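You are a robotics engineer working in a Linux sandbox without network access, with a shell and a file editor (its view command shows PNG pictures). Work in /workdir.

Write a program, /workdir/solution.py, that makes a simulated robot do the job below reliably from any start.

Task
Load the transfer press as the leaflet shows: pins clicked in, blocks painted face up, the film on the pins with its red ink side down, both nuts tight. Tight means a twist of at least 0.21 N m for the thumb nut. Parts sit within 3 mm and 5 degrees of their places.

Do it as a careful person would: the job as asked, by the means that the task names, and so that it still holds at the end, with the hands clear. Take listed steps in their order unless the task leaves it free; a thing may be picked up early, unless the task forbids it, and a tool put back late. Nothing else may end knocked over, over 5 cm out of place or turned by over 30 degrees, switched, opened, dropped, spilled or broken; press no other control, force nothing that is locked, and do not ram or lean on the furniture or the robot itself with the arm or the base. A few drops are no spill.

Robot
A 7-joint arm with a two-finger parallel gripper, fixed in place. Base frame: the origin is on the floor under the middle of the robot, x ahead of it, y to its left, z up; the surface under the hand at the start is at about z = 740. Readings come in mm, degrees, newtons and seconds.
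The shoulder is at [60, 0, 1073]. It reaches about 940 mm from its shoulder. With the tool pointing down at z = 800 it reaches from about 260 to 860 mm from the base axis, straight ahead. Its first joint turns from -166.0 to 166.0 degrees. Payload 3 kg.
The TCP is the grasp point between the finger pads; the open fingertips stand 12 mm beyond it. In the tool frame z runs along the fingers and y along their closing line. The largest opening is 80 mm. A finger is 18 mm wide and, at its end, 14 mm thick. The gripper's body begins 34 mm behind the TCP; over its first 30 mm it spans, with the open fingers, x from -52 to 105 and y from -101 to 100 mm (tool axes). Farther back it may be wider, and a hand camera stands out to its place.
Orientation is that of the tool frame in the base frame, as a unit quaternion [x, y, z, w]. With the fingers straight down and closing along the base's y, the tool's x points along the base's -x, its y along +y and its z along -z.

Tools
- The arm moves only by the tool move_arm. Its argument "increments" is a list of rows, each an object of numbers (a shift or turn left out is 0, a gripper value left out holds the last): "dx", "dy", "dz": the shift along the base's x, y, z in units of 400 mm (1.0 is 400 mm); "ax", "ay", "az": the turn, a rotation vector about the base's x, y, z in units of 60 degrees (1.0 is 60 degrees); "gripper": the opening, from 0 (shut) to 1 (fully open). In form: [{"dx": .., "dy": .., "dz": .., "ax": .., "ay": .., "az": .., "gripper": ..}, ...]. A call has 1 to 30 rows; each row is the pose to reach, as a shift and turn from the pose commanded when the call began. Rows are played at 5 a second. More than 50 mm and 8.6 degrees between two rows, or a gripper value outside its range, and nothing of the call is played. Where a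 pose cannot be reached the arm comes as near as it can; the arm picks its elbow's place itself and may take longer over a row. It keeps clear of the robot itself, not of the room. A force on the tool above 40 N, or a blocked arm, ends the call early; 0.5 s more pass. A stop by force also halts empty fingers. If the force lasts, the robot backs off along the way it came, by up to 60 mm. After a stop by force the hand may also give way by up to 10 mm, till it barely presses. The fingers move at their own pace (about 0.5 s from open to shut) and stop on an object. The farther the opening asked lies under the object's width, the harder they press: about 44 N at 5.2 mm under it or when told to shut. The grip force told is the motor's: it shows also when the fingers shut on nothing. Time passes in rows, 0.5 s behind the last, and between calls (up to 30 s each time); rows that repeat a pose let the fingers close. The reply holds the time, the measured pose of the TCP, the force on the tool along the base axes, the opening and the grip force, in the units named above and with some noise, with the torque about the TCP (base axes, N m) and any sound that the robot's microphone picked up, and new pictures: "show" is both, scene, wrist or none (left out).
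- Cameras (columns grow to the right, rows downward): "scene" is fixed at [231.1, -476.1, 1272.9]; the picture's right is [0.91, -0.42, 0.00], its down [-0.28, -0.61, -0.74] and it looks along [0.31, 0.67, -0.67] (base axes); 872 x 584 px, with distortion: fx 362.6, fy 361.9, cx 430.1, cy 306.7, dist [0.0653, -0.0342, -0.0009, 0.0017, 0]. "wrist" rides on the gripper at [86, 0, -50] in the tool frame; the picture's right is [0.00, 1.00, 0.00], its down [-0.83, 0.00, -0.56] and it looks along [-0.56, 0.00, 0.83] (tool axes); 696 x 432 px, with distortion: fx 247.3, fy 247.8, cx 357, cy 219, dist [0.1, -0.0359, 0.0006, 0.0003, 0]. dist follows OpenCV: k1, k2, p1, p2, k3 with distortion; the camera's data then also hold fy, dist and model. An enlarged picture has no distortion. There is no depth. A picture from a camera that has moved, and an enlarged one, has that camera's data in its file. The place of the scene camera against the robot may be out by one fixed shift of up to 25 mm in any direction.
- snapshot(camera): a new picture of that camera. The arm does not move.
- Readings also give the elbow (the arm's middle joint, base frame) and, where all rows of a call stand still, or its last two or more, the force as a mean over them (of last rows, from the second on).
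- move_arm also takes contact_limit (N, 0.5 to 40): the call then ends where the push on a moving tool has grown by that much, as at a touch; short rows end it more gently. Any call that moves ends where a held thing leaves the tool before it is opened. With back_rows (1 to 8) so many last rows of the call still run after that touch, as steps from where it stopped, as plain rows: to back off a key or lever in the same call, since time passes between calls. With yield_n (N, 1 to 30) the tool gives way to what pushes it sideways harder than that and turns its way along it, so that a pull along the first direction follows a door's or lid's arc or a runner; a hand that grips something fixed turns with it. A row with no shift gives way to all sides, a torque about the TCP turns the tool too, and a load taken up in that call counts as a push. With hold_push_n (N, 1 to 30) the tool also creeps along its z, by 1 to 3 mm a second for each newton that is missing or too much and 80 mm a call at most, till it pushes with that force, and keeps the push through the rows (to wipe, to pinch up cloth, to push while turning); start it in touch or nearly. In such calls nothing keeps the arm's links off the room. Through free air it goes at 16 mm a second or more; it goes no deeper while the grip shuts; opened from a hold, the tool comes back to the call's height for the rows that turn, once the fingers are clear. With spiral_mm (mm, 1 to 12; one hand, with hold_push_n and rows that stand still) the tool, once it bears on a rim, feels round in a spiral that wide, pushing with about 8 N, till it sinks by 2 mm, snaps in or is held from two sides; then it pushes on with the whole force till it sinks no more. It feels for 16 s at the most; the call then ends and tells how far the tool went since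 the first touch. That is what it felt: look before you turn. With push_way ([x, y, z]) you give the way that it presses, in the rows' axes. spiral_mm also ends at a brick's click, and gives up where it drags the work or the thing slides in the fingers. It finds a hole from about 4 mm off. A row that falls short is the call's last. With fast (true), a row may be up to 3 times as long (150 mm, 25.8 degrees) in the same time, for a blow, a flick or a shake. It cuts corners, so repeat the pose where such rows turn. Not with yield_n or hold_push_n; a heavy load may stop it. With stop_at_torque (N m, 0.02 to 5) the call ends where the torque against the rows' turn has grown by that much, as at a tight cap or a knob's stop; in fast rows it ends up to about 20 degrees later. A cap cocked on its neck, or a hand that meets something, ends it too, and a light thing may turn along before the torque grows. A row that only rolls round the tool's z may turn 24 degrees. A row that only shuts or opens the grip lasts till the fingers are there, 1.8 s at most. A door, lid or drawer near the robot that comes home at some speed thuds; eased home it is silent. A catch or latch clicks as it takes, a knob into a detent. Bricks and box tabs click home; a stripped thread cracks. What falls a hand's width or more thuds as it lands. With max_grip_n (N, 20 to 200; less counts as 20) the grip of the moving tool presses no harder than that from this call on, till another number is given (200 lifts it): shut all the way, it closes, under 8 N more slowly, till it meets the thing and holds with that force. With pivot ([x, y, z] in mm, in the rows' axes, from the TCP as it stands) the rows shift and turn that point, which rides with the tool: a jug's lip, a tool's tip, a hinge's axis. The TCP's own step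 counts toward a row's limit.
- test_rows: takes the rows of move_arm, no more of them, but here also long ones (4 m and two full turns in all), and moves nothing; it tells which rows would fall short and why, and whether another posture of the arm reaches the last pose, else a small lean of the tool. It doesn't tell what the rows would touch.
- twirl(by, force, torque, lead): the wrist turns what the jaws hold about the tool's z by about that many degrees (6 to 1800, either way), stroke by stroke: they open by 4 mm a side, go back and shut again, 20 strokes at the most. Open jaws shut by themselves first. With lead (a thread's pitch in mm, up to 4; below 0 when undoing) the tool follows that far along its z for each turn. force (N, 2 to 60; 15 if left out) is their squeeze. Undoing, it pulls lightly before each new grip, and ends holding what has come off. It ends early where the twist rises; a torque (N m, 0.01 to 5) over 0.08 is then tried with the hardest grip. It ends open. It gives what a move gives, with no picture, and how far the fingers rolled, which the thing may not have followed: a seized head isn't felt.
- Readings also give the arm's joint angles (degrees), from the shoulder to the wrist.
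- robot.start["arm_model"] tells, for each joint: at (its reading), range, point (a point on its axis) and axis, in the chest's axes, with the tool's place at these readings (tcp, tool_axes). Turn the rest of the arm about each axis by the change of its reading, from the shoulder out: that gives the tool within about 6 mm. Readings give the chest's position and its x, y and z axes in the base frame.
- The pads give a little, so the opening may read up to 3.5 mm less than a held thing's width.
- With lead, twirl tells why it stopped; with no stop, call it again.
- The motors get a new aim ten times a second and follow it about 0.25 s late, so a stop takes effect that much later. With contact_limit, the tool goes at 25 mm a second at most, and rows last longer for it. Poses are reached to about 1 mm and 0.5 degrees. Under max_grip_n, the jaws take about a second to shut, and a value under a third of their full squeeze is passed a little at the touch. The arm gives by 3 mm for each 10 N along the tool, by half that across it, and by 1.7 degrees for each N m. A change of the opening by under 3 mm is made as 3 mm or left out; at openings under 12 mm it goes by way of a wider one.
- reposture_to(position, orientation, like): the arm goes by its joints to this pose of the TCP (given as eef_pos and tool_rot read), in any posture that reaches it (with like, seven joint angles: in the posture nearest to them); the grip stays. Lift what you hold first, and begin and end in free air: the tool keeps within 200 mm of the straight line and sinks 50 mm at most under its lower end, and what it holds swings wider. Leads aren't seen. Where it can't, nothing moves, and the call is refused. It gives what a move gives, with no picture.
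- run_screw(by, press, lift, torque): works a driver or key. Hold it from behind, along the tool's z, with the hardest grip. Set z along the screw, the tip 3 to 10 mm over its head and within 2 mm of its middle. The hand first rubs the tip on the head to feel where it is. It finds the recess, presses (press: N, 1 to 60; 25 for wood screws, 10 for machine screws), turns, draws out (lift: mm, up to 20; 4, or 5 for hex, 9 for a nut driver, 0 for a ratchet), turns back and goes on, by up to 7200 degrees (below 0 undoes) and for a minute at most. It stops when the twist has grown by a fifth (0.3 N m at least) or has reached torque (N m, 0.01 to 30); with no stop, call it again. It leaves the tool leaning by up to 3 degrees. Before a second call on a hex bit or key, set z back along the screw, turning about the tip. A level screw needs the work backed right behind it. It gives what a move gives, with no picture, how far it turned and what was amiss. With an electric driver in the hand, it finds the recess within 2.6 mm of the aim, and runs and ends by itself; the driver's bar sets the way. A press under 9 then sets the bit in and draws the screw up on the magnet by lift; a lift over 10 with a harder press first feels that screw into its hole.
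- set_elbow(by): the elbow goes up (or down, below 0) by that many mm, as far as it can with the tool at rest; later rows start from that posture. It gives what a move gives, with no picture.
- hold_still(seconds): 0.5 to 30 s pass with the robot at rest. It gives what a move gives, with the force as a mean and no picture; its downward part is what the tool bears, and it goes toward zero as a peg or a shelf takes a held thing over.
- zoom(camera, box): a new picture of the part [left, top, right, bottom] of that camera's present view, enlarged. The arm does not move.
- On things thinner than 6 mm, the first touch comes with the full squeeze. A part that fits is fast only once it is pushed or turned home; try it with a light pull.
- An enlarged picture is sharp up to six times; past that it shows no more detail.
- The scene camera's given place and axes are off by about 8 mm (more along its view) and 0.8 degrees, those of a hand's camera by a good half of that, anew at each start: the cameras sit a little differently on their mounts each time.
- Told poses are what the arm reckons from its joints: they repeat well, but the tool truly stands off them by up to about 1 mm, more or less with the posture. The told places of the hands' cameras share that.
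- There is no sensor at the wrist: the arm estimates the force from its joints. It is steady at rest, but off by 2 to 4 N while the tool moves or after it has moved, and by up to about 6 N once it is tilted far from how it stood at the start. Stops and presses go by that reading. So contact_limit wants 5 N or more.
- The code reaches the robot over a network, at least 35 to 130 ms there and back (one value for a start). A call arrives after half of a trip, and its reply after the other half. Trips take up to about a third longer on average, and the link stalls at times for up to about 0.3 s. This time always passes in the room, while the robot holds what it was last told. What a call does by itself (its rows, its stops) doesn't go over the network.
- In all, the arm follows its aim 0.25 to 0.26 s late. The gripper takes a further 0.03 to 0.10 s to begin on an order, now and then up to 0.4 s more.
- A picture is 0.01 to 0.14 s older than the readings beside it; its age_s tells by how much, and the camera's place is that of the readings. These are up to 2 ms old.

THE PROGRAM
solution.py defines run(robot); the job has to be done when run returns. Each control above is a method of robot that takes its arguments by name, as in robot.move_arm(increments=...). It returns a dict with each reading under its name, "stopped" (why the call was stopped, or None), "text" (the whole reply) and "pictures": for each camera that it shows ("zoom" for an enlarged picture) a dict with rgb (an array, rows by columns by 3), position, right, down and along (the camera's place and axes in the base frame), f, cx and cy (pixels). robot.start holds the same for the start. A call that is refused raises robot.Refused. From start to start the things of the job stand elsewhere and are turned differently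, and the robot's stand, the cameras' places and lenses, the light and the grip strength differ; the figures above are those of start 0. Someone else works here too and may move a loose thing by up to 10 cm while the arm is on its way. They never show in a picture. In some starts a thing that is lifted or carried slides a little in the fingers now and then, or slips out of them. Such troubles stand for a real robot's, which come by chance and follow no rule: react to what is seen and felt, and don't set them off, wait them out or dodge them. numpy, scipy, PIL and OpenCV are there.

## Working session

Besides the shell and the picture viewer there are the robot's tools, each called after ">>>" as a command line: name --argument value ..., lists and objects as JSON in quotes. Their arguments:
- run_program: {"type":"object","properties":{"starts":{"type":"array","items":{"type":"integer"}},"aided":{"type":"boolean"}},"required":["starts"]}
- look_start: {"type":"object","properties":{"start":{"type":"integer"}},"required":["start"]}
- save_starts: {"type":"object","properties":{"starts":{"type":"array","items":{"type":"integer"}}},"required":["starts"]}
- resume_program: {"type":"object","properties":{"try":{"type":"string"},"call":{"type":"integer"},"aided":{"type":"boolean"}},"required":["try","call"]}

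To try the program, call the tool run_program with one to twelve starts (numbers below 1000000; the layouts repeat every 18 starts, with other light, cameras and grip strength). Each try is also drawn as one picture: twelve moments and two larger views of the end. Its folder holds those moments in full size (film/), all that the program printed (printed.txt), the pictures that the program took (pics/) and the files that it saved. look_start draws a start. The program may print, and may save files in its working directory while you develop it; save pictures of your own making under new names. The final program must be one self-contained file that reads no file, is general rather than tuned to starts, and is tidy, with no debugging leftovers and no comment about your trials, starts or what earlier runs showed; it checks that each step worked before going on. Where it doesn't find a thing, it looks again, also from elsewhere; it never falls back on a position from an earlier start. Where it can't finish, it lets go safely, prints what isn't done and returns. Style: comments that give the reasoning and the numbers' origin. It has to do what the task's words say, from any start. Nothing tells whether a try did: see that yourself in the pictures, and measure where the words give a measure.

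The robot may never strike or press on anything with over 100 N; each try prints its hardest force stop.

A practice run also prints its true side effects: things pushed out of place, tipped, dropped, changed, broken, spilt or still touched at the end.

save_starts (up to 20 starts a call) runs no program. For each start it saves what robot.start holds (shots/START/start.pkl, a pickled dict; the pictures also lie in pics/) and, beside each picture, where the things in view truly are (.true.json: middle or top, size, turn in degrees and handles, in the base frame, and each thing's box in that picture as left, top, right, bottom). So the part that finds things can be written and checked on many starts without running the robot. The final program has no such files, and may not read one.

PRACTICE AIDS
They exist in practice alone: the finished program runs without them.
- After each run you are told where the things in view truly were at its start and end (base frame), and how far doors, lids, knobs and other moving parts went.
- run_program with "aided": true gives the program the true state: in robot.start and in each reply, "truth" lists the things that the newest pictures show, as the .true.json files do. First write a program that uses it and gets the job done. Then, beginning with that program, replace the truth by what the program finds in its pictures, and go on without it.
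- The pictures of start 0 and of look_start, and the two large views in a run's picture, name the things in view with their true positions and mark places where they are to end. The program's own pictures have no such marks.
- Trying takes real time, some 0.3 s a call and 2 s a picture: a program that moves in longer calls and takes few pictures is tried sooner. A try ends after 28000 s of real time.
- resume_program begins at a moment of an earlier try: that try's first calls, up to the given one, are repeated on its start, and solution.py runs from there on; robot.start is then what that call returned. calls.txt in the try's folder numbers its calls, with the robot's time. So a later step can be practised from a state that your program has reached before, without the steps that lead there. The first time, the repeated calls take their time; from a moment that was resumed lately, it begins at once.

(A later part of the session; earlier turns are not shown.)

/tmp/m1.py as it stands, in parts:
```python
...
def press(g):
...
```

View /tmp/m.png

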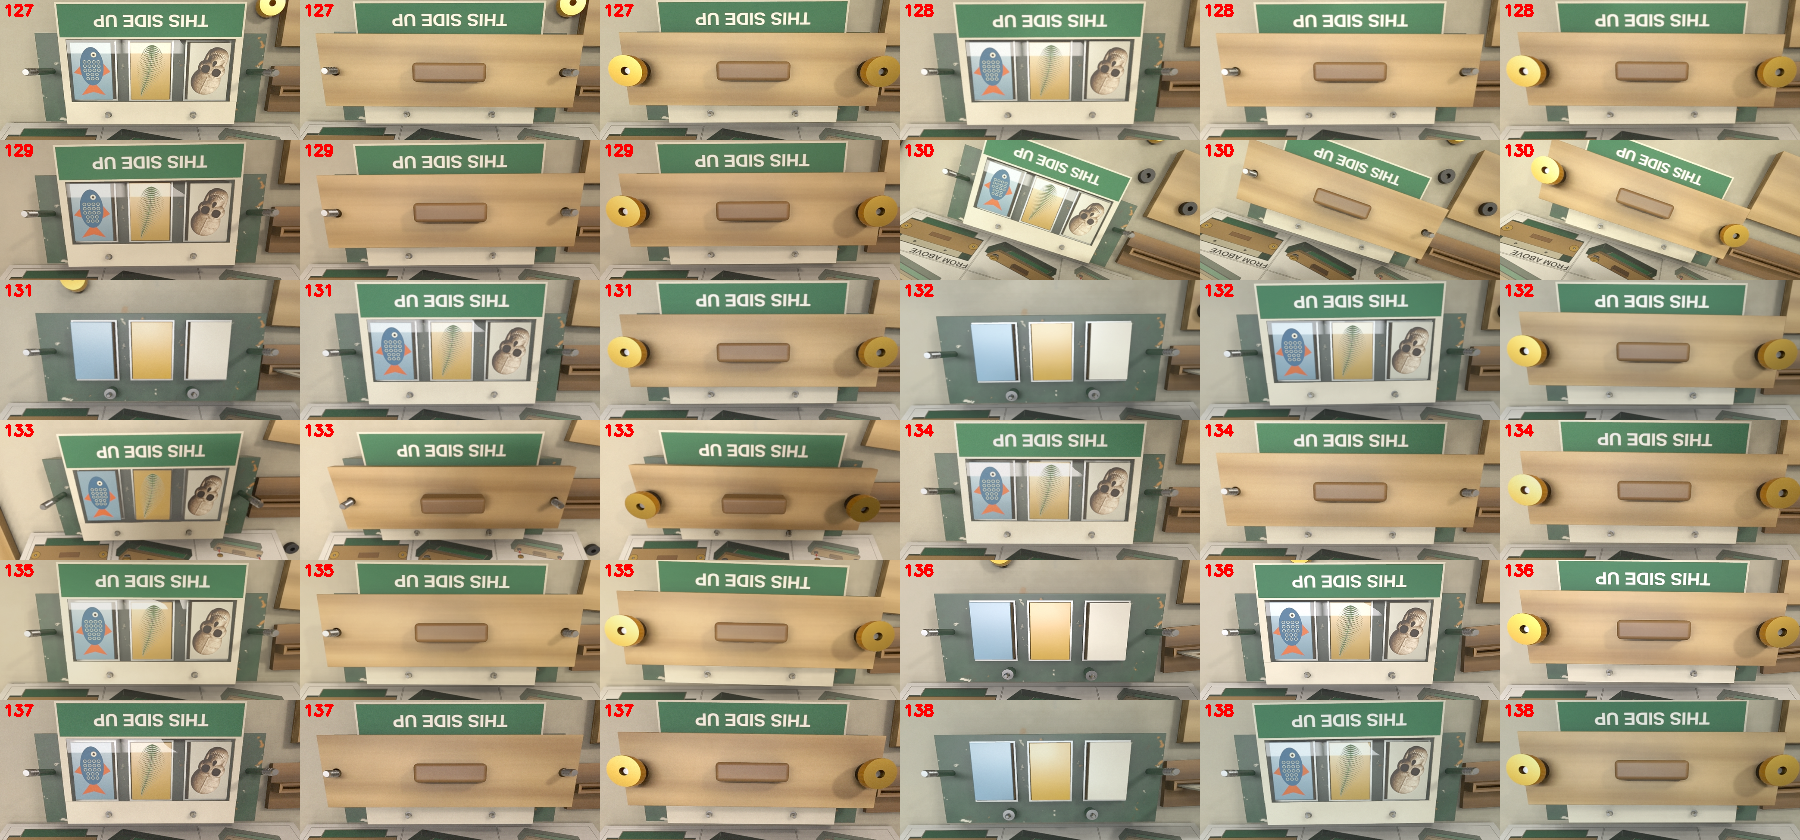

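```bash
cd /workdir && grep -n "FILM_HOLE_Y =\|FILM_HOLE_Y,.*=" src/*.py; cat > /tmp/off.py <<'EOF'
import numpy as np
# press(x,y,turn) collars film platen pins nuts
D={127:((319,583,0),[(438,571),(200,572)],(320,566,0),(320,572,0),[(269,627),(369,627)],[(438,571)]),
128:((671,222,-46),[(745,129),(580,300)],(659,211,-46),(663,214,-46),[(737,216),(668,289)],[(745,129),(580,300)]),
129:((600,221,-46),[(675,128),(509,299)],(589,210,-45),(592,214,-45),[(667,216),(597,288)],[(675,128),(509,299)]),
130:((706,254,-46),[(781,161),(615,332)],(695,242,-46),(698,246,134),[(703,321),(772,249)],[(616,332),(781,161)]),
131:((600,221,-46),[(675,128),(509,298)],(588,210,-45),(592,214,135),[(597,288),(667,217)],[(509,299),(676,129)]),
132:((669,292,-47),[(743,197),(579,370)],(658,280,-46),(661,284,-47),[(736,286),(667,358)],[(580,371),(743,198)]),
133:((562,468,-47),[(635,373),(472,547)],(550,456,-47),(553,460,-47),[(628,462),(560,535)],[(635,374),(472,547)]),
134:((317,530,-1),[(198,522),(435,516)],(316,514,-1),(317,519,-1),[(268,576),(368,573)],[(198,522),(436,516)]),
135:((423,466,-47),[(496,370),(334,546)],(411,455,-48),(414,458,133),[(489,459),(422,532)],[(335,546),(495,370)]),
136:((598,291,-46),[(507,369),(672,197)],(587,279,-46),(589,283,-46),[(665,285),(595,357)],[(508,369),(673,197)]),
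137:((563,185,-46),[(638,91),(472,263)],(551,173,-46),(555,177,134),[(630,179),(560,252)],[(473,263),(638,92)]),
138:((566,184,-46),[(640,91),(475,263)],(554,173,-46),(558,176,-46),[(632,179),(563,251)],[(475,262),(640,91)])}
for s,(P,C,F,L,I,N) in D.items():
    a=np.radians(P[2]); R=np.array([[np.cos(a),np.sin(a)],[-np.sin(a),np.cos(a)]]); r=lambda p:R@(np.array(p[:2])-P[:2])
    e=lambda ps,x,y:max(np.hypot(abs(r(p)[0])-x,r(p)[1]-y) for p in ps)
    print(s,'collar %.1f nut %.1f pin %.1f platen %.1f film'%(e(C,119,-11),e(N,119,-11),e(I,50,44),e([L],0,-11)),r(F).round(1),'turn',F[2]-P[2],(L[2]-P[2]+90)%180-90)
EOF
python3 /tmp/off.py; cat runs/069_start133/printed.txt
```

```text
src/30_models.py:62:FILM_HOLE_Y = 60.0
127 collar 1.0 nut 1.0 pin 0.0 platen 1.0 film [  1. -17.] turn 0 0
128 collar 0.8 nut 0.8 pin 0.7 platen 0.4 film [ -0.4 -16.3] turn 0 0
129 collar 0.4 nut 0.4 pin 0.7 platen 0.6 film [  0.3 -15.6] turn 1 1
130 collar 0.4 nut 0.6 pin 0.6 platen 0.4 film [  1.  -16.2] turn 0 0
131 collar 1.0 nut 1.8 pin 1.5 platen 0.6 film [ -0.4 -16.3] turn 1 1
132 collar 1.7 nut 1.0 pin 0.9 platen 0.5 film [  1.3 -16.2] turn 1 0
133 collar 1.0 nut 1.0 pin 0.6 platen 1.1 film [  0.6 -17. ] turn 0 0
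134 collar 1.2 nut 0.9 pin 1.2 platen 0.2 film [ -0.7 -16. ] turn 0 0
135 collar 1.5 nut 1.8 pin 1.1 platen 1.1 film [ -0.1 -16.3] turn -1 0
136 collar 1.1 nut 0.8 pin 0.9 platen 1.1 film [  1.  -16.2] turn 0 0
137 collar 0.8 nut 0.6 pin 0.9 platen 0.4 film [  0.3 -17. ] turn 0 0
138 collar 1.1 nut 0.8 pin 0.6 platen 0.4 film [ -0.4 -16.3] turn 0 0
Trouble with the second pin: there is no way to take hold of the second pin.
Trouble with the second pin: a move ended early (stopped in row 5: the held thing left the tool; the commanded pose is now the measured one).
The press is loaded.
The first nut bears a twist of 0.25 N m.
The second nut bears a twist of 0.25 N m.
```

```bash
cd /workdir && grep -n -B4 -A4 "^STOP.*\(40\|force\)" runs/058_start120/dbg.txt | cut -c1-230 | head -30; python3 - <<'EOF'
L=[l.split() for l in open('runs/069_start137/calls.txt') if l.strip()]
print(L[-1])
EOF
ls runs/069_start137/pics | grep png | head -70 | tr '\n' ' '
```

```text
405-stance first nut [-119.29  -11.32  102.61   44.81    0.      0.     -1.  ] 240
406-nut 0.95 [-119.29  -10.77   96.35]
407-twists -0.08 0.0 0 240 27.3
408-twists -0.08 0.14 8 368 27.2
409:STOP call 950 move_arm stopped in row 3: the force on the tool passed its limit at 40 N (the  tcp [475.7 261.4 842.6] J [ 24.  15.   7. 139.  -5.  26. -93.] F [ 0.7  1.2 -2.2]
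410-  quick t1730 tcp [-118.84  -10.93  102.6 ] F [ 0.7  1.2 -2.2] w 30.8 g 22.0 stop stopped in row 3: the force on the tool passed its limit at  | ['stops so far: 1, the hardest at 40 N']
411-  quick t1739 tcp [-118.91  -11.99  102.  ] F [-2.1 -4.5  0.4] w 31.5 g 25.1 stop  | ['stops so far: 1, the hardest at 40 N']
412-  quick t1751 tcp [-118.91  -12.41  102.9 ] F [-2.2 -2.6 -0.8] w 31.5 g 25.2 stop  | ['stops so far: 1, the hardest at 40 N']
413-  quick t1761 tcp [-120.33  -12.41  100.9 ] F [-4.  -4.2 -1.5] w 31.5 g 25.7 stop  | ['stops so far: 1, the hardest at 40 N']
['1379', '2502.4', 's', 'move_arm']
000_scene.png 000_wrist.png 002_zoom.png 007_zoom.png 011_zoom.png 015_zoom.png 018_zoom.png 022_zoom.png 026_zoom.png 030_zoom.png 033_zoom.png 038_zoom.png 043_zoom.png 047_zoom.png 050_zoom.png 054_zoom.png 057_zoom.png 061_zoom.png 064_zoom.png 068_zoom.png 074_zoom.png 079_zoom.png 085_zoom.png 090_zoom.png 095_zoom.png 1006_zoom.png 1016_zoom.png 101_zoom.png 1026_zoom.png 1036_zoom.png 1046_zoom.png 1057_zoom.png 1067_zoom.png 1077_zoom.png 1082_zoom.png 1086_zoom.png 108_zoom.png 113_zoom.png 1184_zoom.png 118_zoom.png 1191_zoom.png 1195_zoom.png 1289_zoom.png 1294_zoom.png 1298_zoom.png 132_zoom.png 1363_zoom.png 1369_zoom.png 1373_zoom.png 1435_zoom.png 145_zoom.png 150_zoom.png 157_zoom.png 173_zoom.png 177_zoom.png 181_zoom.png 185_zoom.png 192_zoom.png 197_zoom.png 201_zoom.png 208_zoom.png 213_zoom.png 226_zoom.png 240_zoom.png 244_zoom.png 251_zoom.png 271_zoom.png 284_zoom.png 289_zoom.png 293_zoom.png 
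```

```bash
cd /workdir && md5sum solution.py /tmp/final_v2.py
```

```text
36a1e2ea10aba8e5a1c7f0dd663d8706  solution.py
36a1e2ea10aba8e5a1c7f0dd663d8706  /tmp/final_v2.py
```

>>> run_program --starts '[139,140,141,142,143,144,145,146,147,148,149,150]'

```text
start 139: the program ran to its end; ended at 2163 s after 1187 calls; force stops 0; side effects: none; picture: runs/070_start139/film.png
truly, at the start (base frame, mm): white painting block middle [325.0, 503.0, 749.0], turned -28.0 degrees; yellow painting block middle [431.0, 508.0, 749.0], turned -125.0 degrees; blue painting block middle [250.0, 500.0, 749.0], turned 0.0 degrees; pressure collar middle [186.0, 518.0, 745.0], turned -99.0 degrees; pressure collar middle [87.0, 437.0, 745.0], turned 91.0 degrees; mounted film middle [62.0, 653.0, 823.0], turned 2.0 degrees; press platen middle [643.0, 631.0, 761.0], turned 82.0 degrees; register pin middle [53.0, 449.0, 747.0], turned 0.0 degrees; thumb nut middle [26.0, 741.0, 748.0], turned -111.0 degrees; register pin middle [-42.0, 493.0, 747.0], turned 79.0 degrees; thumb nut middle [198.0, 469.0, 748.0], turned 72.0 degrees; fittings board middle [70.0, 523.0, 748.0], turned 0.0 degrees; film holder middle [62.0, 650.0, 756.0], turned 2.0 degrees; transfer press middle [320.0, 634.0, 789.0], turned 0.0 degrees; leaflet middle [320.0, 802.0, 873.0], turned 0.0 degrees
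truly, at the end (base frame, mm): pressure collar middle [437.0, 617.0, 823.0], turned 168.0 degrees; pressure collar middle [199.0, 621.0, 823.0], turned -109.0 degrees; mounted film middle [318.0, 614.0, 799.0], turned -1.0 degrees; press platen middle [317.0, 618.0, 821.0], turned -1.0 degrees; register pin middle [269.0, 675.0, 788.0], turned 172.0 degrees; thumb nut middle [199.0, 621.0, 836.0], turned 65.0 degrees; register pin middle [369.0, 673.0, 788.0], turned -92.0 degrees; thumb nut middle [437.0, 616.0, 836.0], turned -40.0 degrees; transfer press middle [318.0, 630.0, 789.0], turned -1.0 degrees; leaflet middle [320.0, 802.0, 873.0], turned 0.0 degrees; brown mailer left inner wall middle [724.0, 567.0, 741.0], turned to -0.0 degrees (shut 90.0, open 0.0); brown mailer left wall top middle [755.0, 567.0, 741.0], turned to -0.0 degrees (shut 90.0, open 0.0); brown mailer left outer wall middle [788.0, 567.0, 741.0], turned to -0.0 degrees (shut 90.0, open 0.0)
truly, parts that move: brown mailer left inner wall turns from 90 (shut) to 0 (open) degrees: -0 at the start, -0 to -0 on the way, -0 at the end; brown mailer left wall top turns from 90 (shut) to 0 (open) degrees: -0 at the start, -0 to -0 on the way, -0 at the end; brown mailer left outer wall turns from 90 (shut) to 0 (open) degrees: -0 at the start, -0 to -0 on the way, -0 at the end; brown mailer left back ear turns from 90 (shut) to 0 (open) degrees: 0 at the start, 0 to 0 on the way, 0 at the end; brown mailer left lid wing turns from 90 (shut) to 0 (open) degrees: 0 at the start, 0 to 0 on the way, 0 at the end; brown mailer left front ear turns from 90 (shut) to 0 (open) degrees: -0 at the start, -0 to -0 on the way, -0 at the end
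The press is loaded.
The first nut bears a twist of 0.35 N m.
The second nut bears a twist of 0.35 N m.

start 140: the program ran to its end; ended at 2118 s after 1256 calls; force stops 0; side effects: none; picture: runs/070_start140/film.png
truly, at the start (base frame, mm): white painting block middle [338.0, 600.0, 749.0], turned 6.0 degrees; yellow painting block middle [480.0, 604.0, 749.0], turned -161.0 degrees; blue painting block middle [217.0, 559.0, 749.0], turned -170.0 degrees; pressure collar middle [200.0, 640.0, 745.0], turned 145.0 degrees; pressure collar middle [130.0, 557.0, 745.0], turned -30.0 degrees; mounted film middle [48.0, 753.0, 823.0], turned 0.0 degrees; press platen middle [616.0, 682.0, 761.0], turned 77.0 degrees; register pin middle [-68.0, 666.0, 747.0], turned 101.0 degrees; thumb nut middle [298.0, 583.0, 748.0], turned -72.0 degrees; register pin middle [85.0, 535.0, 747.0], turned 135.0 degrees; thumb nut middle [39.0, 664.0, 764.0], turned -118.0 degrees; fittings board middle [67.0, 634.0, 748.0], turned -3.0 degrees
truly, at the end (base frame, mm): pressure collar middle [199.0, 721.0, 823.0], turned -87.0 degrees; pressure collar middle [437.0, 713.0, 823.0], turned 63.0 degrees; mounted film middle [318.0, 712.0, 799.0], turned -2.0 degrees; press platen middle [317.0, 717.0, 821.0], turned -2.0 degrees; register pin middle [269.0, 774.0, 788.0], turned -110.0 degrees; thumb nut middle [199.0, 721.0, 836.0], turned 170.0 degrees; register pin middle [369.0, 770.0, 788.0], turned -99.0 degrees; thumb nut middle [436.0, 713.0, 836.0], turned -66.0 degrees; transfer press middle [318.0, 728.0, 789.0], turned -2.0 degrees; leaflet middle [320.0, 902.0, 873.0], turned 0.0 degrees
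truly, parts that move: brown mailer left inner wall turns from 90 (shut) to 0 (open) degrees: -0 at the start, -0 to -0 on the way, -0 at the end; brown mailer left wall top turns from 90 (shut) to 0 (open) degrees: -0 at the start, -0 to -0 on the way, -0 at the end; brown mailer left outer wall turns from 90 (shut) to 0 (open) degrees: -0 at the start, -0 to -0 on the way, -0 at the end; brown mailer left front ear turns from 90 (shut) to 0 (open) degrees: -0 at the start, -0 to -0 on the way, -0 at the end; brown mailer left back ear turns from 90 (shut) to 0 (open) degrees: 0 at the start, 0 to 0 on the way, 0 at the end
Trouble with the white block: the white block is no longer where it was.
The press is loaded.
The first nut bears a twist of 0.35 N m.
The second nut bears a twist of 0.35 N m.

start 141: the program ran to its end; ended at 1954 s after 1161 calls; force stops 0; side effects: none; picture: runs/070_start141/film.png
truly, at the start (base frame, mm): white painting block middle [589.0, 94.0, 749.0], turned 107.0 degrees; yellow painting block middle [712.0, 203.0, 749.0], turned -39.0 degrees; blue painting block middle [416.0, 259.0, 749.0], turned 127.0 degrees; pressure collar middle [513.0, 213.0, 745.0], turned 27.0 degrees; pressure collar middle [252.0, 420.0, 761.0], turned 97.0 degrees; mounted film middle [389.0, 534.0, 823.0], turned -45.0 degrees; press platen middle [809.0, 135.0, 761.0], turned 35.0 degrees; register pin middle [470.0, 313.0, 747.0], turned -45.0 degrees; thumb nut middle [211.0, 458.0, 764.0], turned -123.0 degrees; register pin middle [350.0, 301.0, 747.0], turned -108.0 degrees; thumb nut middle [466.0, 159.0, 748.0], turned 111.0 degrees; fittings board middle [285.0, 437.0, 748.0], turned -40.0 degrees; film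 holder middle [387.0, 532.0, 756.0], turned -45.0 degrees
truly, at the end (base frame, mm): pressure collar middle [474.0, 403.0, 823.0], turned -57.0 degrees; pressure collar middle [640.0, 233.0, 823.0], turned -59.0 degrees; mounted film middle [553.0, 314.0, 799.0], turned -46.0 degrees; press platen middle [557.0, 318.0, 821.0], turned -46.0 degrees; register pin middle [632.0, 320.0, 788.0], turned -138.0 degrees; thumb nut middle [474.0, 403.0, 836.0], turned 45.0 degrees; register pin middle [562.0, 392.0, 788.0], turned -126.0 degrees; thumb nut middle [641.0, 232.0, 836.0], turned -24.0 degrees; transfer press middle [565.0, 325.0, 789.0], turned -46.0 degrees; leaflet middle [687.0, 447.0, 873.0], turned -45.0 degrees; brown mailer left inner wall middle [807.0, -4.0, 741.0], turned to -0.0 degrees (shut 90.0, open 0.0); brown mailer left wall top middle [829.0, -26.0, 741.0], turned to -0.0 degrees (shut 90.0, open 0.0); brown mailer left outer wall middle [852.0, -49.0, 741.0], turned to -0.0 degrees (shut 90.0, open 0.0); brown mailer left back ear middle [915.0, -1.0, 741.0], turned to 0.0 degrees (shut 90.0, open 0.0)
truly, parts that move: brown mailer left inner wall turns from 90 (shut) to 0 (open) degrees: -0 at the start, -0 to -0 on the way, -0 at the end; brown mailer left wall top turns from 90 (shut) to 0 (open) degrees: -0 at the start, -0 to -0 on the way, -0 at the end; brown mailer left outer wall turns from 90 (shut) to 0 (open) degrees: -0 at the start, -0 to -0 on the way, -0 at the end; brown mailer left back ear turns from 90 (shut) to 0 (open) degrees: 0 at the start, 0 to 0 on the way, 0 at the end; brown mailer left lid wing turns from 90 (shut) to 0 (open) degrees: 0 at the start, 0 to 0 on the way, 0 at the end; brown mailer left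 front ear turns from 90 (shut) to 0 (open) degrees: -0 at the start, -0 to -0 on the way, -0 at the end
The press is loaded.
The first nut bears a twist of 0.35 N m.
The second nut bears a twist of 0.35 N m.

start 142: the program ran to its end; ended at 2800 s after 1541 calls; force stops 0; side effects: none; picture: runs/070_start142/film.png
truly, at the start (base frame, mm): white painting block middle [370.0, 350.0, 749.0], turned -59.0 degrees; yellow painting block middle [436.0, 256.0, 749.0], turned 165.0 degrees; blue painting block middle [287.0, 383.0, 749.0], turned -21.0 degrees; pressure collar middle [137.0, 586.0, 761.0], turned -167.0 degrees; pressure collar middle [107.0, 508.0, 745.0], turned 90.0 degrees; mounted film middle [252.0, 662.0, 823.0], turned -43.0 degrees; press platen middle [665.0, 266.0, 761.0], turned 29.0 degrees; register pin middle [61.0, 551.0, 747.0], turned 158.0 degrees; thumb nut middle [108.0, 677.0, 748.0], turned -44.0 degrees; register pin middle [240.0, 450.0, 747.0], turned 28.0 degrees; thumb nut middle [218.0, 484.0, 752.0], turned -126.0 degrees; fittings board middle [172.0, 568.0, 748.0], turned -45.0 degrees
truly, at the end (base frame, mm): pressure collar middle [333.0, 546.0, 823.0], turned 33.0 degrees; pressure collar middle [494.0, 370.0, 823.0], turned -36.0 degrees; mounted film middle [410.0, 455.0, 799.0], turned -48.0 degrees; press platen middle [414.0, 458.0, 821.0], turned 133.0 degrees; register pin middle [421.0, 533.0, 788.0], turned -113.0 degrees; thumb nut middle [494.0, 371.0, 836.0], turned 139.0 degrees; register pin middle [488.0, 459.0, 788.0], turned -138.0 degrees; thumb nut middle [334.0, 546.0, 836.0], turned -148.0 degrees; transfer press middle [422.0, 466.0, 789.0], turned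 -48.0 degrees; leaflet middle [546.0, 588.0, 873.0], turned -45.0 degrees; brown mailer left inner wall middle [665.0, 137.0, 741.0], turned to -0.0 degrees (shut 90.0, open 0.0); brown mailer left wall top middle [688.0, 115.0, 741.0], turned to -0.0 degrees (shut 90.0, open 0.0); brown mailer left outer wall middle [711.0, 92.0, 741.0], turned to -0.0 degrees (shut 90.0, open 0.0); brown mailer left back ear middle [774.0, 141.0, 741.0], turned to 0.0 degrees (shut 90.0, open 0.0)
truly, parts that move: brown mailer left inner wall turns from 90 (shut) to 0 (open) degrees: -0 at the start, -0 to -0 on the way, -0 at the end; brown mailer left wall top turns from 90 (shut) to 0 (open) degrees: -0 at the start, -0 to -0 on the way, -0 at the end; brown mailer left outer wall turns from 90 (shut) to 0 (open) degrees: -0 at the start, -0 to -0 on the way, -0 at the end; brown mailer left back ear turns from 90 (shut) to 0 (open) degrees: 0 at the start, 0 to 0 on the way, 0 at the end; brown mailer left lid wing turns from 90 (shut) to 0 (open) degrees: 0 at the start, 0 to 0 on the way, 0 at the end; brown mailer left front ear turns from 90 (shut) to 0 (open) degrees: -0 at the start, -0 to -0 on the way, -0 at the end
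Trouble with the first pin: a move ended early (stopped in row 4: the held thing left the tool; the commanded pose is now the measured one).
Trouble with the white block: the white block is no longer where it was.
The press is loaded.
The first nut bears a twist of 0.25 N m.
The second nut bears a twist of 0.25 N m.

start 143: the program ran to its end; ended at 2762 s after 1520 calls; force stops 0; side effects: none; picture: runs/070_start143/film.png
truly, at the start (base frame, mm): white painting block middle [566.0, 3.0, 749.0], turned 153.0 degrees; yellow painting block middle [472.0, 82.0, 749.0], turned 70.0 degrees; blue painting block middle [371.0, 158.0, 749.0], turned -66.0 degrees; pressure collar middle [429.0, 158.0, 745.0], turned 88.0 degrees; pressure collar middle [330.0, 216.0, 745.0], turned -110.0 degrees; mounted film middle [357.0, 427.0, 823.0], turned -45.0 degrees; press platen middle [792.0, 76.0, 761.0], turned 52.0 degrees; register pin middle [407.0, 495.0, 747.0], turned 157.0 degrees; thumb nut middle [312.0, 291.0, 764.0], turned -97.0 degrees; register pin middle [354.0, 261.0, 747.0], turned 6.0 degrees; thumb nut middle [238.0, 419.0, 755.0], turned -138.0 degrees; transfer press middle [533.0, 222.0, 789.0], turned -45.0 degrees; brown mailer left inner wall middle [772.0, -110.0, 741.0], turned to -0.0 degrees (shut 90.0, open 0.0); brown mailer left wall top middle [794.0, -133.0, 741.0], turned to -0.0 degrees (shut 90.0, open 0.0); leaflet middle [652.0, 341.0, 873.0], turned -45.0 degrees; brown mailer left front ear middle [768.0, -219.0, 741.0], turned to -0.0 degrees (shut 90.0, open 0.0)
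truly, at the end (base frame, mm): pressure collar middle [437.0, 300.0, 823.0], turned 21.0 degrees; pressure collar middle [599.0, 126.0, 823.0], turned 24.0 degrees; mounted film middle [514.0, 209.0, 799.0], turned -47.0 degrees; press platen middle [518.0, 213.0, 821.0], turned -47.0 degrees; register pin middle [524.0, 287.0, 788.0], turned 49.0 degrees; thumb nut middle [437.0, 300.0, 836.0], turned 32.0 degrees; register pin middle [593.0, 214.0, 788.0], turned -125.0 degrees; thumb nut middle [600.0, 126.0, 836.0], turned -118.0 degrees; transfer press middle [526.0, 220.0, 789.0], turned -47.0 degrees; leaflet middle [652.0, 341.0, 873.0], turned -45.0 degrees; brown mailer left inner wall middle [772.0, -110.0, 741.0], turned to -0.0 degrees (shut 90.0, open 0.0); brown mailer left wall top middle [794.0, -133.0, 741.0], turned to -0.0 degrees (shut 90.0, open 0.0); brown mailer left outer wall middle [817.0, -156.0, 741.0], turned to -0.0 degrees (shut 90.0, open 0.0); brown mailer left back ear middle [880.0, -107.0, 741.0], turned to 0.0 degrees (shut 90.0, open 0.0)
truly, parts that move: brown mailer left inner wall turns from 90 (shut) to 0 (open) degrees: -0 at the start, -0 to -0 on the way, -0 at the end; brown mailer left wall top turns from 90 (shut) to 0 (open) degrees: -0 at the start, -0 to -0 on the way, -0 at the end; brown mailer left front ear turns from 90 (shut) to 0 (open) degrees: -0 at the start, -0 to -0 on the way, -0 at the end; brown mailer left outer wall turns from 90 (shut) to 0 (open) degrees: -0 at the start, -0 to -0 on the way, -0 at the end; brown mailer left back ear turns from 90 (shut) to 0 (open) degrees: 0 at the start, 0 to 0 on the way, 0 at the end; brown mailer left lid wing turns from 90 (shut) to 0 (open) degrees: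 0 at the start, 0 to 0 on the way, 0 at the end
The press is loaded.
The first nut bears a twist of 0.25 N m.
The second nut bears a twist of 0.3 N m.

start 144: the program ran to its end; ended at 2059 s after 1213 calls; force stops 0; side effects: none; picture: runs/070_start144/film.png
truly, at the start (base frame, mm): white painting block middle [476.0, 147.0, 749.0], turned -49.0 degrees; yellow painting block middle [686.0, 73.0, 749.0], turned 126.0 degrees; blue painting block middle [560.0, 72.0, 749.0], turned -131.0 degrees; pressure collar middle [337.0, 309.0, 761.0], turned 133.0 degrees; pressure collar middle [221.0, 318.0, 745.0], turned -65.0 degrees; mounted film middle [384.0, 467.0, 823.0], turned -41.0 degrees; press platen middle [757.0, 3.0, 761.0], turned 50.0 degrees; register pin middle [251.0, 442.0, 747.0], turned -149.0 degrees; thumb nut middle [312.0, 248.0, 748.0], turned -166.0 degrees; register pin middle [198.0, 409.0, 747.0], turned -131.0 degrees; thumb nut middle [467.0, 207.0, 748.0], turned -62.0 degrees; transfer press middle [568.0, 257.0, 789.0], turned -45.0 degrees
truly, at the end (base frame, mm): pressure collar middle [640.0, 163.0, 823.0], turned -32.0 degrees; pressure collar middle [474.0, 334.0, 823.0], turned 49.0 degrees; mounted film middle [553.0, 246.0, 799.0], turned -46.0 degrees; press platen middle [557.0, 249.0, 821.0], turned -46.0 degrees; register pin middle [632.0, 251.0, 788.0], turned -124.0 degrees; thumb nut middle [640.0, 163.0, 836.0], turned 66.0 degrees; register pin middle [562.0, 323.0, 788.0], turned -134.0 degrees; thumb nut middle [475.0, 334.0, 836.0], turned 100.0 degrees; transfer press middle [565.0, 256.0, 789.0], turned -46.0 degrees; leaflet middle [687.0, 376.0, 873.0], turned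 -45.0 degrees; brown mailer left inner wall middle [807.0, -75.0, 741.0], turned to -0.0 degrees (shut 90.0, open 0.0); brown mailer left wall top middle [829.0, -97.0, 741.0], turned to -0.0 degrees (shut 90.0, open 0.0); brown mailer left outer wall middle [852.0, -120.0, 741.0], turned to -0.0 degrees (shut 90.0, open 0.0); brown mailer left back ear middle [915.0, -71.0, 741.0], turned to 0.0 degrees (shut 90.0, open 0.0)
truly, parts that move: brown mailer left inner wall turns from 90 (shut) to 0 (open) degrees: -0 at the start, -0 to -0 on the way, -0 at the end; brown mailer left wall top turns from 90 (shut) to 0 (open) degrees: -0 at the start, -0 to -0 on the way, -0 at the end; brown mailer left outer wall turns from 90 (shut) to 0 (open) degrees: -0 at the start, -0 to -0 on the way, -0 at the end; brown mailer left back ear turns from 90 (shut) to 0 (open) degrees: 0 at the start, 0 to 0 on the way, 0 at the end; brown mailer left lid wing turns from 90 (shut) to 0 (open) degrees: 0 at the start, 0 to 0 on the way, 0 at the end; brown mailer left front ear turns from 90 (shut) to 0 (open) degrees: -0 at the start, -0 to -0 on the way, -0 at the end
Trouble with the blue block: the blue block is no longer where it was.
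The press is loaded.
The first nut bears a twist of 0.35 N m.
The second nut bears a twist of 0.35 N m.

start 145: the program ran to its end; ended at 2042 s after 1199 calls; force stops 0; side effects: none; picture: runs/070_start145/film.png
truly, at the start (base frame, mm): white painting block middle [502.0, 427.0, 749.0], turned -14.0 degrees; yellow painting block middle [397.0, 460.0, 749.0], turned -5.0 degrees; blue painting block middle [222.0, 405.0, 749.0], turned -3.0 degrees; pressure collar middle [16.0, 463.0, 761.0], turned -140.0 degrees; pressure collar middle [62.0, 438.0, 761.0], turned 163.0 degrees; mounted film middle [48.0, 603.0, 823.0], turned 0.0 degrees; press platen middle [622.0, 666.0, 761.0], turned 74.0 degrees; register pin middle [-48.0, 418.0, 747.0], turned 15.0 degrees; thumb nut middle [171.0, 483.0, 748.0], turned -68.0 degrees; register pin middle [-63.0, 489.0, 747.0], turned -124.0 degrees; thumb nut middle [294.0, 426.0, 748.0], turned 154.0 degrees
truly, at the end (base frame, mm): pressure collar middle [440.0, 567.0, 823.0], turned 78.0 degrees; mounted film middle [321.0, 565.0, 799.0], turned -1.0 degrees; press platen middle [321.0, 570.0, 821.0], turned -2.0 degrees; register pin middle [372.0, 624.0, 788.0], turned -90.0 degrees; thumb nut middle [440.0, 567.0, 836.0], turned 102.0 degrees; register pin middle [272.0, 626.0, 788.0], turned -67.0 degrees; thumb nut middle [202.0, 573.0, 836.0], turned 25.0 degrees; transfer press middle [321.0, 581.0, 789.0], turned -1.0 degrees; leaflet middle [320.0, 752.0, 873.0], turned 0.0 degrees
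truly, parts that move: brown mailer left inner wall turns from 90 (shut) to 0 (open) degrees: -0 at the start, -0 to -0 on the way, -0 at the end; brown mailer left wall top turns from 90 (shut) to 0 (open) degrees: -0 at the start, -0 to -0 on the way, -0 at the end; brown mailer left outer wall turns from 90 (shut) to 0 (open) degrees: -0 at the start, -0 to -0 on the way, -0 at the end; brown mailer left back ear turns from 90 (shut) to 0 (open) degrees: 0 at the start, 0 to 0 on the way, 0 at the end; brown mailer left front ear turns from 90 (shut) to 0 (open) degrees: -0 at the start, -0 to -0 on the way, -0 at the end; brown mailer left lid wing turns from 90 (shut) to 0 (open) degrees: 0 at the start, 0 to 0 on the way, 0 at the end
The press is loaded.
The first nut bears a twist of 0.35 N m.
The second nut bears a twist of 0.25 N m.

start 146: the program ran to its end; ended at 2090 s after 1208 calls; force stops 0; side effects: none; picture: runs/070_start146/film.png
truly, at the start (base frame, mm): white painting block middle [596.0, 115.0, 749.0], turned -43.0 degrees; yellow painting block middle [633.0, 17.0, 749.0], turned -133.0 degrees; blue painting block middle [529.0, 184.0, 749.0], turned -42.0 degrees; pressure collar middle [542.0, 98.0, 752.0], turned 109.0 degrees; pressure collar middle [370.0, 330.0, 761.0], turned -79.0 degrees; mounted film middle [499.0, 413.0, 823.0], turned -45.0 degrees; press platen middle [919.0, 62.0, 761.0], turned 42.0 degrees; register pin middle [513.0, 251.0, 747.0], turned 48.0 degrees; thumb nut middle [276.0, 373.0, 748.0], turned -129.0 degrees; register pin middle [455.0, 197.0, 747.0], turned 120.0 degrees; thumb nut middle [534.0, 496.0, 748.0], turned -122.0 degrees; fittings board middle [415.0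, 331.0, 748.0], turned -44.0 degrees; film holder middle [497.0, 411.0, 756.0], turned -45.0 degrees
truly, at the end (base frame, mm): pressure collar middle [746.0, 129.0, 823.0], turned -64.0 degrees; pressure collar middle [581.0, 299.0, 823.0], turned 146.0 degrees; mounted film middle [660.0, 210.0, 799.0], turned -46.0 degrees; press platen middle [664.0, 213.0, 821.0], turned -45.0 degrees; register pin middle [738.0, 217.0, 788.0], turned -120.0 degrees; thumb nut middle [747.0, 129.0, 836.0], turned 105.0 degrees; register pin middle [668.0, 289.0, 788.0], turned -126.0 degrees; thumb nut middle [581.0, 300.0, 836.0], turned 30.0 degrees; transfer press middle [672.0, 222.0, 789.0], turned -46.0 degrees; leaflet middle [793.0, 341.0, 873.0], turned -45.0 degrees; brown mailer left inner wall middle [913.0, -110.0, 741.0], turned to -0.0 degrees (shut 90.0, open 0.0); brown mailer left wall top middle [935.0, -132.0, 741.0], turned to -0.0 degrees (shut 90.0, open 0.0); brown mailer left outer wall middle [958.0, -155.0, 741.0], turned to -0.0 degrees (shut 90.0, open 0.0); brown mailer left back ear middle [1021.0, -107.0, 741.0], turned to 0.0 degrees (shut 90.0, open 0.0)
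truly, parts that move: brown mailer left inner wall turns from 90 (shut) to 0 (open) degrees: -0 at the start, -0 to -0 on the way, -0 at the end; brown mailer left wall top turns from 90 (shut) to 0 (open) degrees: -0 at the start, -0 to -0 on the way, -0 at the end; brown mailer left outer wall turns from 90 (shut) to 0 (open) degrees: -0 at the start, -0 to -0 on the way, -0 at the end; brown mailer left back ear turns from 90 (shut) to 0 (open) degrees: 0 at the start, 0 to 0 on the way, 0 at the end; brown mailer left front ear turns from 90 (shut) to 0 (open) degrees: -0 at the start, -0 to -0 on the way, -0 at the end; brown mailer left lid wing turns from 90 (shut) to 0 (open) degrees: 0 at the start, 0 to 0 on the way, 0 at the end
The press is loaded.
The first nut bears a twist of 0.35 N m.
The second nut bears a twist of 0.35 N m.

start 147: the program ran to its end; ended at 2353 s after 1297 calls; force stops 0; side effects: none; picture: runs/070_start147/film.png
truly, at the start (base frame, mm): white painting block middle [547.0, 108.0, 749.0], turned -60.0 degrees; yellow painting block middle [630.0, -5.0, 749.0], turned 170.0 degrees; blue painting block middle [465.0, 187.0, 749.0], turned -55.0 degrees; pressure collar middle [381.0, 392.0, 745.0], turned 154.0 degrees; pressure collar middle [254.0, 418.0, 745.0], turned -36.0 degrees; mounted film middle [425.0, 427.0, 823.0], turned -45.0 degrees; press platen middle [874.0, 55.0, 761.0], turned 37.0 degrees; register pin middle [291.0, 274.0, 747.0], turned 111.0 degrees; thumb nut middle [385.0, 199.0, 748.0], turned 148.0 degrees; register pin middle [422.0, 257.0, 747.0], turned -156.0 degrees; thumb nut middle [495.0, 104.0, 752.0], turned -103.0 degrees; transfer press middle [604.0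, 222.0, 789.0], turned -45.0 degrees; fittings board middle [349.0, 320.0, 748.0], turned -45.0 degrees; leaflet middle [722.0, 341.0, 873.0], turned -45.0 degrees; film holder middle [423.0, 426.0, 756.0], turned -45.0 degrees
truly, at the end (base frame, mm): pressure collar middle [673.0, 127.0, 823.0], turned 57.0 degrees; pressure collar middle [510.0, 300.0, 823.0], turned 180.0 degrees; mounted film middle [587.0, 210.0, 799.0], turned -47.0 degrees; press platen middle [592.0, 212.0, 821.0], turned -47.0 degrees; register pin middle [598.0, 288.0, 788.0], turned -130.0 degrees; thumb nut middle [673.0, 127.0, 836.0], turned 30.0 degrees; register pin middle [666.0, 215.0, 788.0], turned -138.0 degrees; thumb nut middle [510.0, 300.0, 836.0], turned 125.0 degrees; transfer press middle [600.0, 221.0, 789.0], turned -47.0 degrees; leaflet middle [722.0, 341.0, 873.0], turned -45.0 degrees; brown mailer left inner wall middle [842.0, -110.0, 741.0], turned to -0.0 degrees (shut 90.0, open 0.0); brown mailer left wall top middle [865.0, -133.0, 741.0], turned to -0.0 degrees (shut 90.0, open 0.0); brown mailer left outer wall middle [887.0, -156.0, 741.0], turned to -0.0 degrees (shut 90.0, open 0.0); brown mailer left back ear middle [950.0, -107.0, 741.0], turned to 0.0 degrees (shut 90.0, open 0.0)
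truly, parts that move: brown mailer left inner wall turns from 90 (shut) to 0 (open) degrees: -0 at the start, -0 to -0 on the way, -0 at the end; brown mailer left wall top turns from 90 (shut) to 0 (open) degrees: -0 at the start, -0 to -0 on the way, -0 at the end; brown mailer left outer wall turns from 90 (shut) to 0 (open) degrees: -0 at the start, -0 to -0 on the way, -0 at the end; brown mailer left back ear turns from 90 (shut) to 0 (open) degrees: 0 at the start, 0 to 0 on the way, 0 at the end; brown mailer left lid wing turns from 90 (shut) to 0 (open) degrees: 0 at the start, 0 to 0 on the way, 0 at the end; brown mailer left front ear turns from 90 (shut) to 0 (open) degrees: -0 at the start, -0 to -0 on the way, -0 at the end
Trouble with the first collar: the first collar is no longer where it was.
The press is loaded.
The first nut bears a twist of 0.35 N m.
The second nut bears a twist of 0.35 N m.

start 148: the program ran to its end; ended at 2216 s after 1298 calls; force stops 0; side effects: none; picture: runs/070_start148/film.png
truly, at the start (base frame, mm): white painting block middle [613.0, 166.0, 749.0], turned -35.0 degrees; yellow painting block middle [678.0, 132.0, 749.0], turned -39.0 degrees; blue painting block middle [566.0, 212.0, 749.0], turned -45.0 degrees; pressure collar middle [492.0, 354.0, 761.0], turned -121.0 degrees; pressure collar middle [528.0, 274.0, 745.0], turned 4.0 degrees; mounted film middle [531.0, 463.0, 823.0], turned -45.0 degrees; press platen middle [921.0, 43.0, 761.0], turned 30.0 degrees; register pin middle [348.0, 427.0, 747.0], turned 163.0 degrees; thumb nut middle [410.0, 478.0, 748.0], turned 65.0 degrees; register pin middle [614.0, 565.0, 747.0], turned 168.0 degrees; thumb nut middle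 [494.0, 214.0, 748.0], turned -79.0 degrees; fittings board middle [455.0, 356.0, 748.0], turned -45.0 degrees
truly, at the end (base frame, mm): pressure collar middle [779.0, 164.0, 823.0], turned 84.0 degrees; pressure collar middle [613.0, 335.0, 822.0], turned 157.0 degrees; mounted film middle [693.0, 246.0, 799.0], turned -45.0 degrees; press platen middle [696.0, 248.0, 821.0], turned -46.0 degrees; register pin middle [701.0, 324.0, 788.0], turned -137.0 degrees; thumb nut middle [614.0, 335.0, 835.0], turned 147.0 degrees; register pin middle [771.0, 252.0, 788.0], turned -153.0 degrees; thumb nut middle [779.0, 164.0, 836.0], turned 166.0 degrees; transfer press middle [704.0, 257.0, 789.0], turned -46.0 degrees; leaflet middle [829.0, 376.0, 873.0], turned -45.0 degrees; brown mailer left inner wall middle [948.0, -75.0, 741.0], turned to -0.0 degrees (shut 90.0, open 0.0); brown mailer left wall top middle [971.0, -97.0, 741.0], turned to -0.0 degrees (shut 90.0, open 0.0); brown mailer left outer wall middle [993.0, -120.0, 741.0], turned to -0.0 degrees (shut 90.0, open 0.0); brown mailer left back ear middle [1057.0, -71.0, 741.0], turned to 0.0 degrees (shut 90.0, open 0.0)
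truly, parts that move: brown mailer left inner wall turns from 90 (shut) to 0 (open) degrees: -0 at the start, -0 to -0 on the way, -0 at the end; brown mailer left wall top turns from 90 (shut) to 0 (open) degrees: -0 at the start, -0 to -0 on the way, -0 at the end; brown mailer left outer wall turns from 90 (shut) to 0 (open) degrees: -0 at the start, -0 to -0 on the way, -0 at the end; brown mailer left back ear turns from 90 (shut) to 0 (open) degrees: 0 at the start, 0 to 0 on the way, 0 at the end; brown mailer left front ear turns from 90 (shut) to 0 (open) degrees: -0 at the start, -0 to -0 on the way, -0 at the end; brown mailer left lid wing turns from 90 (shut) to 0 (open) degrees: 0 at the start, 0 to 0 on the way, 0 at the end
The press is loaded.
The first nut bears a twist of 0.3 N m.
The second nut bears a twist of 0.35 N m.

start 149: the program ran to its end; ended at 1996 s after 1181 calls; force stops 0; side effects: none; picture: runs/070_start149/film.png
truly, at the start (base frame, mm): white painting block middle [547.0, 82.0, 749.0], turned -23.0 degrees; yellow painting block middle [612.0, -24.0, 749.0], turned -102.0 degrees; blue painting block middle [478.0, 150.0, 749.0], turned -57.0 degrees; pressure collar middle [380.0, 348.0, 761.0], turned 147.0 degrees; pressure collar middle [331.0, 385.0, 761.0], turned -91.0 degrees; mounted film middle [434.0, 417.0, 823.0], turned -45.0 degrees; press platen middle [825.0, 20.0, 761.0], turned -141.0 degrees; register pin middle [231.0, 369.0, 747.0], turned 72.0 degrees; thumb nut middle [596.0, 78.0, 748.0], turned 108.0 degrees; register pin middle [425.0, 219.0, 747.0], turned 53.0 degrees; thumb nut middle [266.0, 427.0, 748.0], turned 102.0 degrees; fittings board middle [363.0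, 317.0, 748.0], turned -48.0 degrees; transfer press middle [604.0, 222.0, 789.0], turned -45.0 degrees; film holder middle [433.0, 415.0, 756.0], turned -45.0 degrees; leaflet middle [722.0, 341.0, 873.0], turned -45.0 degrees
truly, at the end (base frame, mm): pressure collar middle [508.0, 299.0, 823.0], turned 12.0 degrees; pressure collar middle [674.0, 128.0, 823.0], turned 123.0 degrees; mounted film middle [589.0, 209.0, 799.0], turned -45.0 degrees; press platen middle [591.0, 213.0, 821.0], turned 135.0 degrees; register pin middle [596.0, 288.0, 788.0], turned -145.0 degrees; thumb nut middle [508.0, 299.0, 836.0], turned -59.0 degrees; register pin middle [665.0, 216.0, 788.0], turned -137.0 degrees; thumb nut middle [674.0, 128.0, 836.0], turned -90.0 degrees; transfer press middle [599.0, 221.0, 789.0], turned -46.0 degrees; leaflet middle [722.0, 341.0, 873.0], turned -45.0 degrees; brown mailer left inner wall middle [842.0, -110.0, 741.0], turned to -0.0 degrees (shut 90.0, open 0.0); brown mailer left wall top middle [865.0, -133.0, 741.0], turned to -0.0 degrees (shut 90.0, open 0.0); brown mailer left outer wall middle [887.0, -156.0, 741.0], turned to -0.0 degrees (shut 90.0, open 0.0); fittings board middle [363.0, 317.0, 748.0], turned -48.0 degrees; brown mailer left back ear middle [950.0, -107.0, 741.0], turned to 0.0 degrees (shut 90.0, open 0.0)
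truly, parts that move: brown mailer left inner wall turns from 90 (shut) to 0 (open) degrees: -0 at the start, -0 to -0 on the way, -0 at the end; brown mailer left wall top turns from 90 (shut) to 0 (open) degrees: -0 at the start, -0 to -0 on the way, -0 at the end; brown mailer left outer wall turns from 90 (shut) to 0 (open) degrees: -0 at the start, -0 to -0 on the way, -0 at the end; brown mailer left back ear turns from 90 (shut) to 0 (open) degrees: 0 at the start, 0 to 0 on the way, 0 at the end; brown mailer left lid wing turns from 90 (shut) to 0 (open) degrees: 0 at the start, 0 to 0 on the way, 0 at the end; brown mailer left front ear turns from 90 (shut) to 0 (open) degrees: -0 at the start, -0 to -0 on the way, -0 at the end
Trouble with the second nut: the second nut is no longer where it was.
The press is loaded.
The first nut bears a twist of 0.35 N m.
The second nut bears a twist of 0.35 N m.

start 150: the program ran to its end; ended at 2024 s after 1224 calls; force stops 0; side effects: none; picture: runs/070_start150/film.png
truly, at the start (base frame, mm): white painting block middle [604.0, 156.0, 749.0], turned -45.0 degrees; yellow painting block middle [707.0, 75.0, 749.0], turned 130.0 degrees; blue painting block middle [547.0, 217.0, 749.0], turned -48.0 degrees; pressure collar middle [334.0, 348.0, 745.0], turned 22.0 degrees; pressure collar middle [488.0, 385.0, 761.0], turned 90.0 degrees; mounted film middle [495.0, 498.0, 823.0], turned -45.0 degrees; press platen middle [871.0, 52.0, 761.0], turned 26.0 degrees; register pin middle [568.0, 588.0, 747.0], turned -116.0 degrees; thumb nut middle [387.0, 469.0, 764.0], turned 146.0 degrees; register pin middle [267.0, 416.0, 747.0], turned -32.0 degrees; thumb nut middle [561.0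, 163.0, 752.0], turned -7.0 degrees; fittings board middle [421.0, 404.0, 748.0], turned -46.0 degrees; film holder middle [493.0, 496.0, 756.0], turned -45.0 degrees
truly, at the end (base frame, mm): pressure collar middle [746.0, 197.0, 823.0], turned -124.0 degrees; pressure collar middle [581.0, 369.0, 823.0], turned -77.0 degrees; mounted film middle [659.0, 279.0, 799.0], turned -46.0 degrees; press platen middle [663.0, 283.0, 821.0], turned -46.0 degrees; register pin middle [738.0, 285.0, 788.0], turned -137.0 degrees; thumb nut middle [581.0, 369.0, 836.0], turned -23.0 degrees; register pin middle [669.0, 357.0, 788.0], turned -135.0 degrees; thumb nut middle [745.0, 197.0, 836.0], turned -118.0 degrees; transfer press middle [671.0, 290.0, 789.0], turned -46.0 degrees; leaflet middle [793.0, 411.0, 873.0], turned -45.0 degrees; brown mailer left inner wall middle [913.0, -40.0, 741.0], turned to -0.0 degrees (shut 90.0, open 0.0); brown mailer left wall top middle [935.0, -62.0, 741.0], turned to -0.0 degrees (shut 90.0, open 0.0); brown mailer left outer wall middle [958.0, -85.0, 741.0], turned to -0.0 degrees (shut 90.0, open 0.0); brown mailer left back ear middle [1021.0, -36.0, 741.0], turned to 0.0 degrees (shut 90.0, open 0.0)
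truly, parts that move: brown mailer left inner wall turns from 90 (shut) to 0 (open) degrees: -0 at the start, -0 to -0 on the way, -0 at the end; brown mailer left outer wall turns from 90 (shut) to 0 (open) degrees: -0 at the start, -0 to -0 on the way, -0 at the end; brown mailer left back ear turns from 90 (shut) to 0 (open) degrees: 0 at the start, 0 to 0 on the way, 0 at the end; brown mailer left wall top turns from 90 (shut) to 0 (open) degrees: -0 at the start, -0 to -0 on the way, -0 at the end; brown mailer left front ear turns from 90 (shut) to 0 (open) degrees: -0 at the start, -0 to -0 on the way, -0 at the end; brown mailer left lid wing turns from 90 (shut) to 0 (open) degrees: 0 at the start, 0 to 0 on the way, 0 at the end
Trouble with the second pin: a move ended early (stopped in row 5: the held thing left the tool; the commanded pose is now the measured one).
The press is loaded.
The first nut bears a twist of 0.35 N m.
The second nut bears a twist of 0.35 N m.
```

```bash
cd /workdir; md5sum solution.py /tmp/final_v2.py runs/070_start150/solution.py runs/069_start127/solution.py; python3 - <<'EOF'
s=open('/tmp/off.py').read()
a=s.index('D={'); b=s.index('for s,')
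D='''D={139:((318,630,-1),[(437,617),(199,621)],(318,614,-1),(317,618,-1),[(269,675),(369,673)],[(199,621),(437,616)]),
140:((318,728,-2),[(199,721),(437,713)],(318,712,-2),(317,717,-2),[(269,774),(369,770)],[(199,721),(436,713)]),
141:((565,325,-46),[(474,403),(640,233)],(553,314,-46),(557,318,-46),[(632,320),(562,392)],[(474,403),(641,232)]),
142:((422,466,-48),[(333,546),(494,370)],(410,455,-48),(414,458,133),[(421,533),(488,459)],[(494,371),(334,546)]),
143:((526,220,-47),[(437,300),(599,126)],(514,209,-47),(518,213,-47),[(524,287),(593,214)],[(437,300),(600,126)]),
144:((565,256,-46),[(640,163),(474,334)],(553,246,-46),(557,249,-46),[(632,251),(562,323)],[(640,163),(475,334)]),
145:((321,581,-1),[(440,567)],(321,565,-1),(321,570,-2),[(372,624),(272,626)],[(440,567),(202,573)]),
146:((672,222,-46),[(746,129),(581,299)],(660,210,-46),(664,213,-45),[(738,217),(668,289)],[(747,129),(581,300)]),
147:((600,221,-47),[(673,127),(510,300)],(587,210,-47),(592,212,-47),[(598,288),(666,215)],[(673,127),(510,300)]),
148:((704,257,-46),[(779,164),(613,335)],(693,246,-45),(696,248,-46),[(701,324),(771,252)],[(614,335),(779,164)]),
149:((599,221,-46),[(508,299),(674,128)],(589,209,-45),(591,213,135),[(596,288),(665,216)],[(508,299),(674,128)]),
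150:((671,290,-46),[(746,197),(581,369)],(659,279,-46),(663,283,-46),[(738,285),(669,357)],[(581,369),(745,197)])}
'''
exec(s[:a]+D+s[b:])
EOF
python3 /tmp/blk.py 'runs/070_start*'; cat runs/069_start*/printed.txt runs/070_start*/printed.txt | sed 's/row [0-9]*/row N/; s/\(first\|second\|white\|blue\|yellow\) //g' | sort | uniq -c | cut -c1-150
```

```text
36a1e2ea10aba8e5a1c7f0dd663d8706  solution.py
36a1e2ea10aba8e5a1c7f0dd663d8706  /tmp/final_v2.py
36a1e2ea10aba8e5a1c7f0dd663d8706  runs/070_start150/solution.py
36a1e2ea10aba8e5a1c7f0dd663d8706  runs/069_start127/solution.py
139 collar 0.2 nut 0.9 pin 0.3 platen 1.3 film [  0.3 -16. ] turn 0 0
140 collar 0.5 nut 0.6 pin 0.6 platen 0.6 film [  0.6 -16. ] turn 0 0
141 collar 1.3 nut 1.3 pin 0.7 platen 0.6 film [ -0.4 -16.3] turn 0 0
142 collar 1.6 nut 1.1 pin 0.7 platen 0.7 film [  0.1 -16.3] turn 0 1
143 collar 0.5 nut 1.0 pin 0.9 platen 0.5 film [ -0.1 -16.3] turn 0 0
144 collar 0.4 nut 0.6 pin 0.7 platen 0.6 film [ -1.1 -15.6] turn 0 0
145 collar 0.9 nut 0.9 pin 0.3 platen 0.2 film [  0.3 -16. ] turn 0 -1
146 collar 1.0 nut 0.4 pin 1.0 platen 1.4 film [  0.3 -17. ] turn 0 1
147 collar 1.0 nut 1.0 pin 0.6 platen 1.5 film [ -0.8 -17. ] turn 0 0
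148 collar 0.4 nut 0.6 pin 0.7 platen 1.4 film [  0.3 -15.6] turn 1 0
149 collar 0.4 nut 0.4 pin 0.6 platen 0.4 film [  1.7 -15.5] turn 1 1
150 collar 1.2 nut 1.2 pin 1.2 platen 0.6 film [ -0.4 -16.3] turn 0 0
      7 The nut bears a twist of 0.25 N m.
      5 The nut bears a twist of 0.3 N m.
     36 The nut bears a twist of 0.35 N m.
     24 The press is loaded.
      3 Trouble with the block: the block is no longer where it was.
      1 Trouble with the collar: the collar is no longer where it was.
      2 Trouble with the nut: the nut is no longer where it was.
      5 Trouble with the pin: a move ended early (stopped in row N: the held thing left the tool; the commanded pose is now the measured one).
      1 Trouble with the pin: the pin is no longer where it was.
      1 Trouble with the pin: there is no way to take hold of the pin.
```

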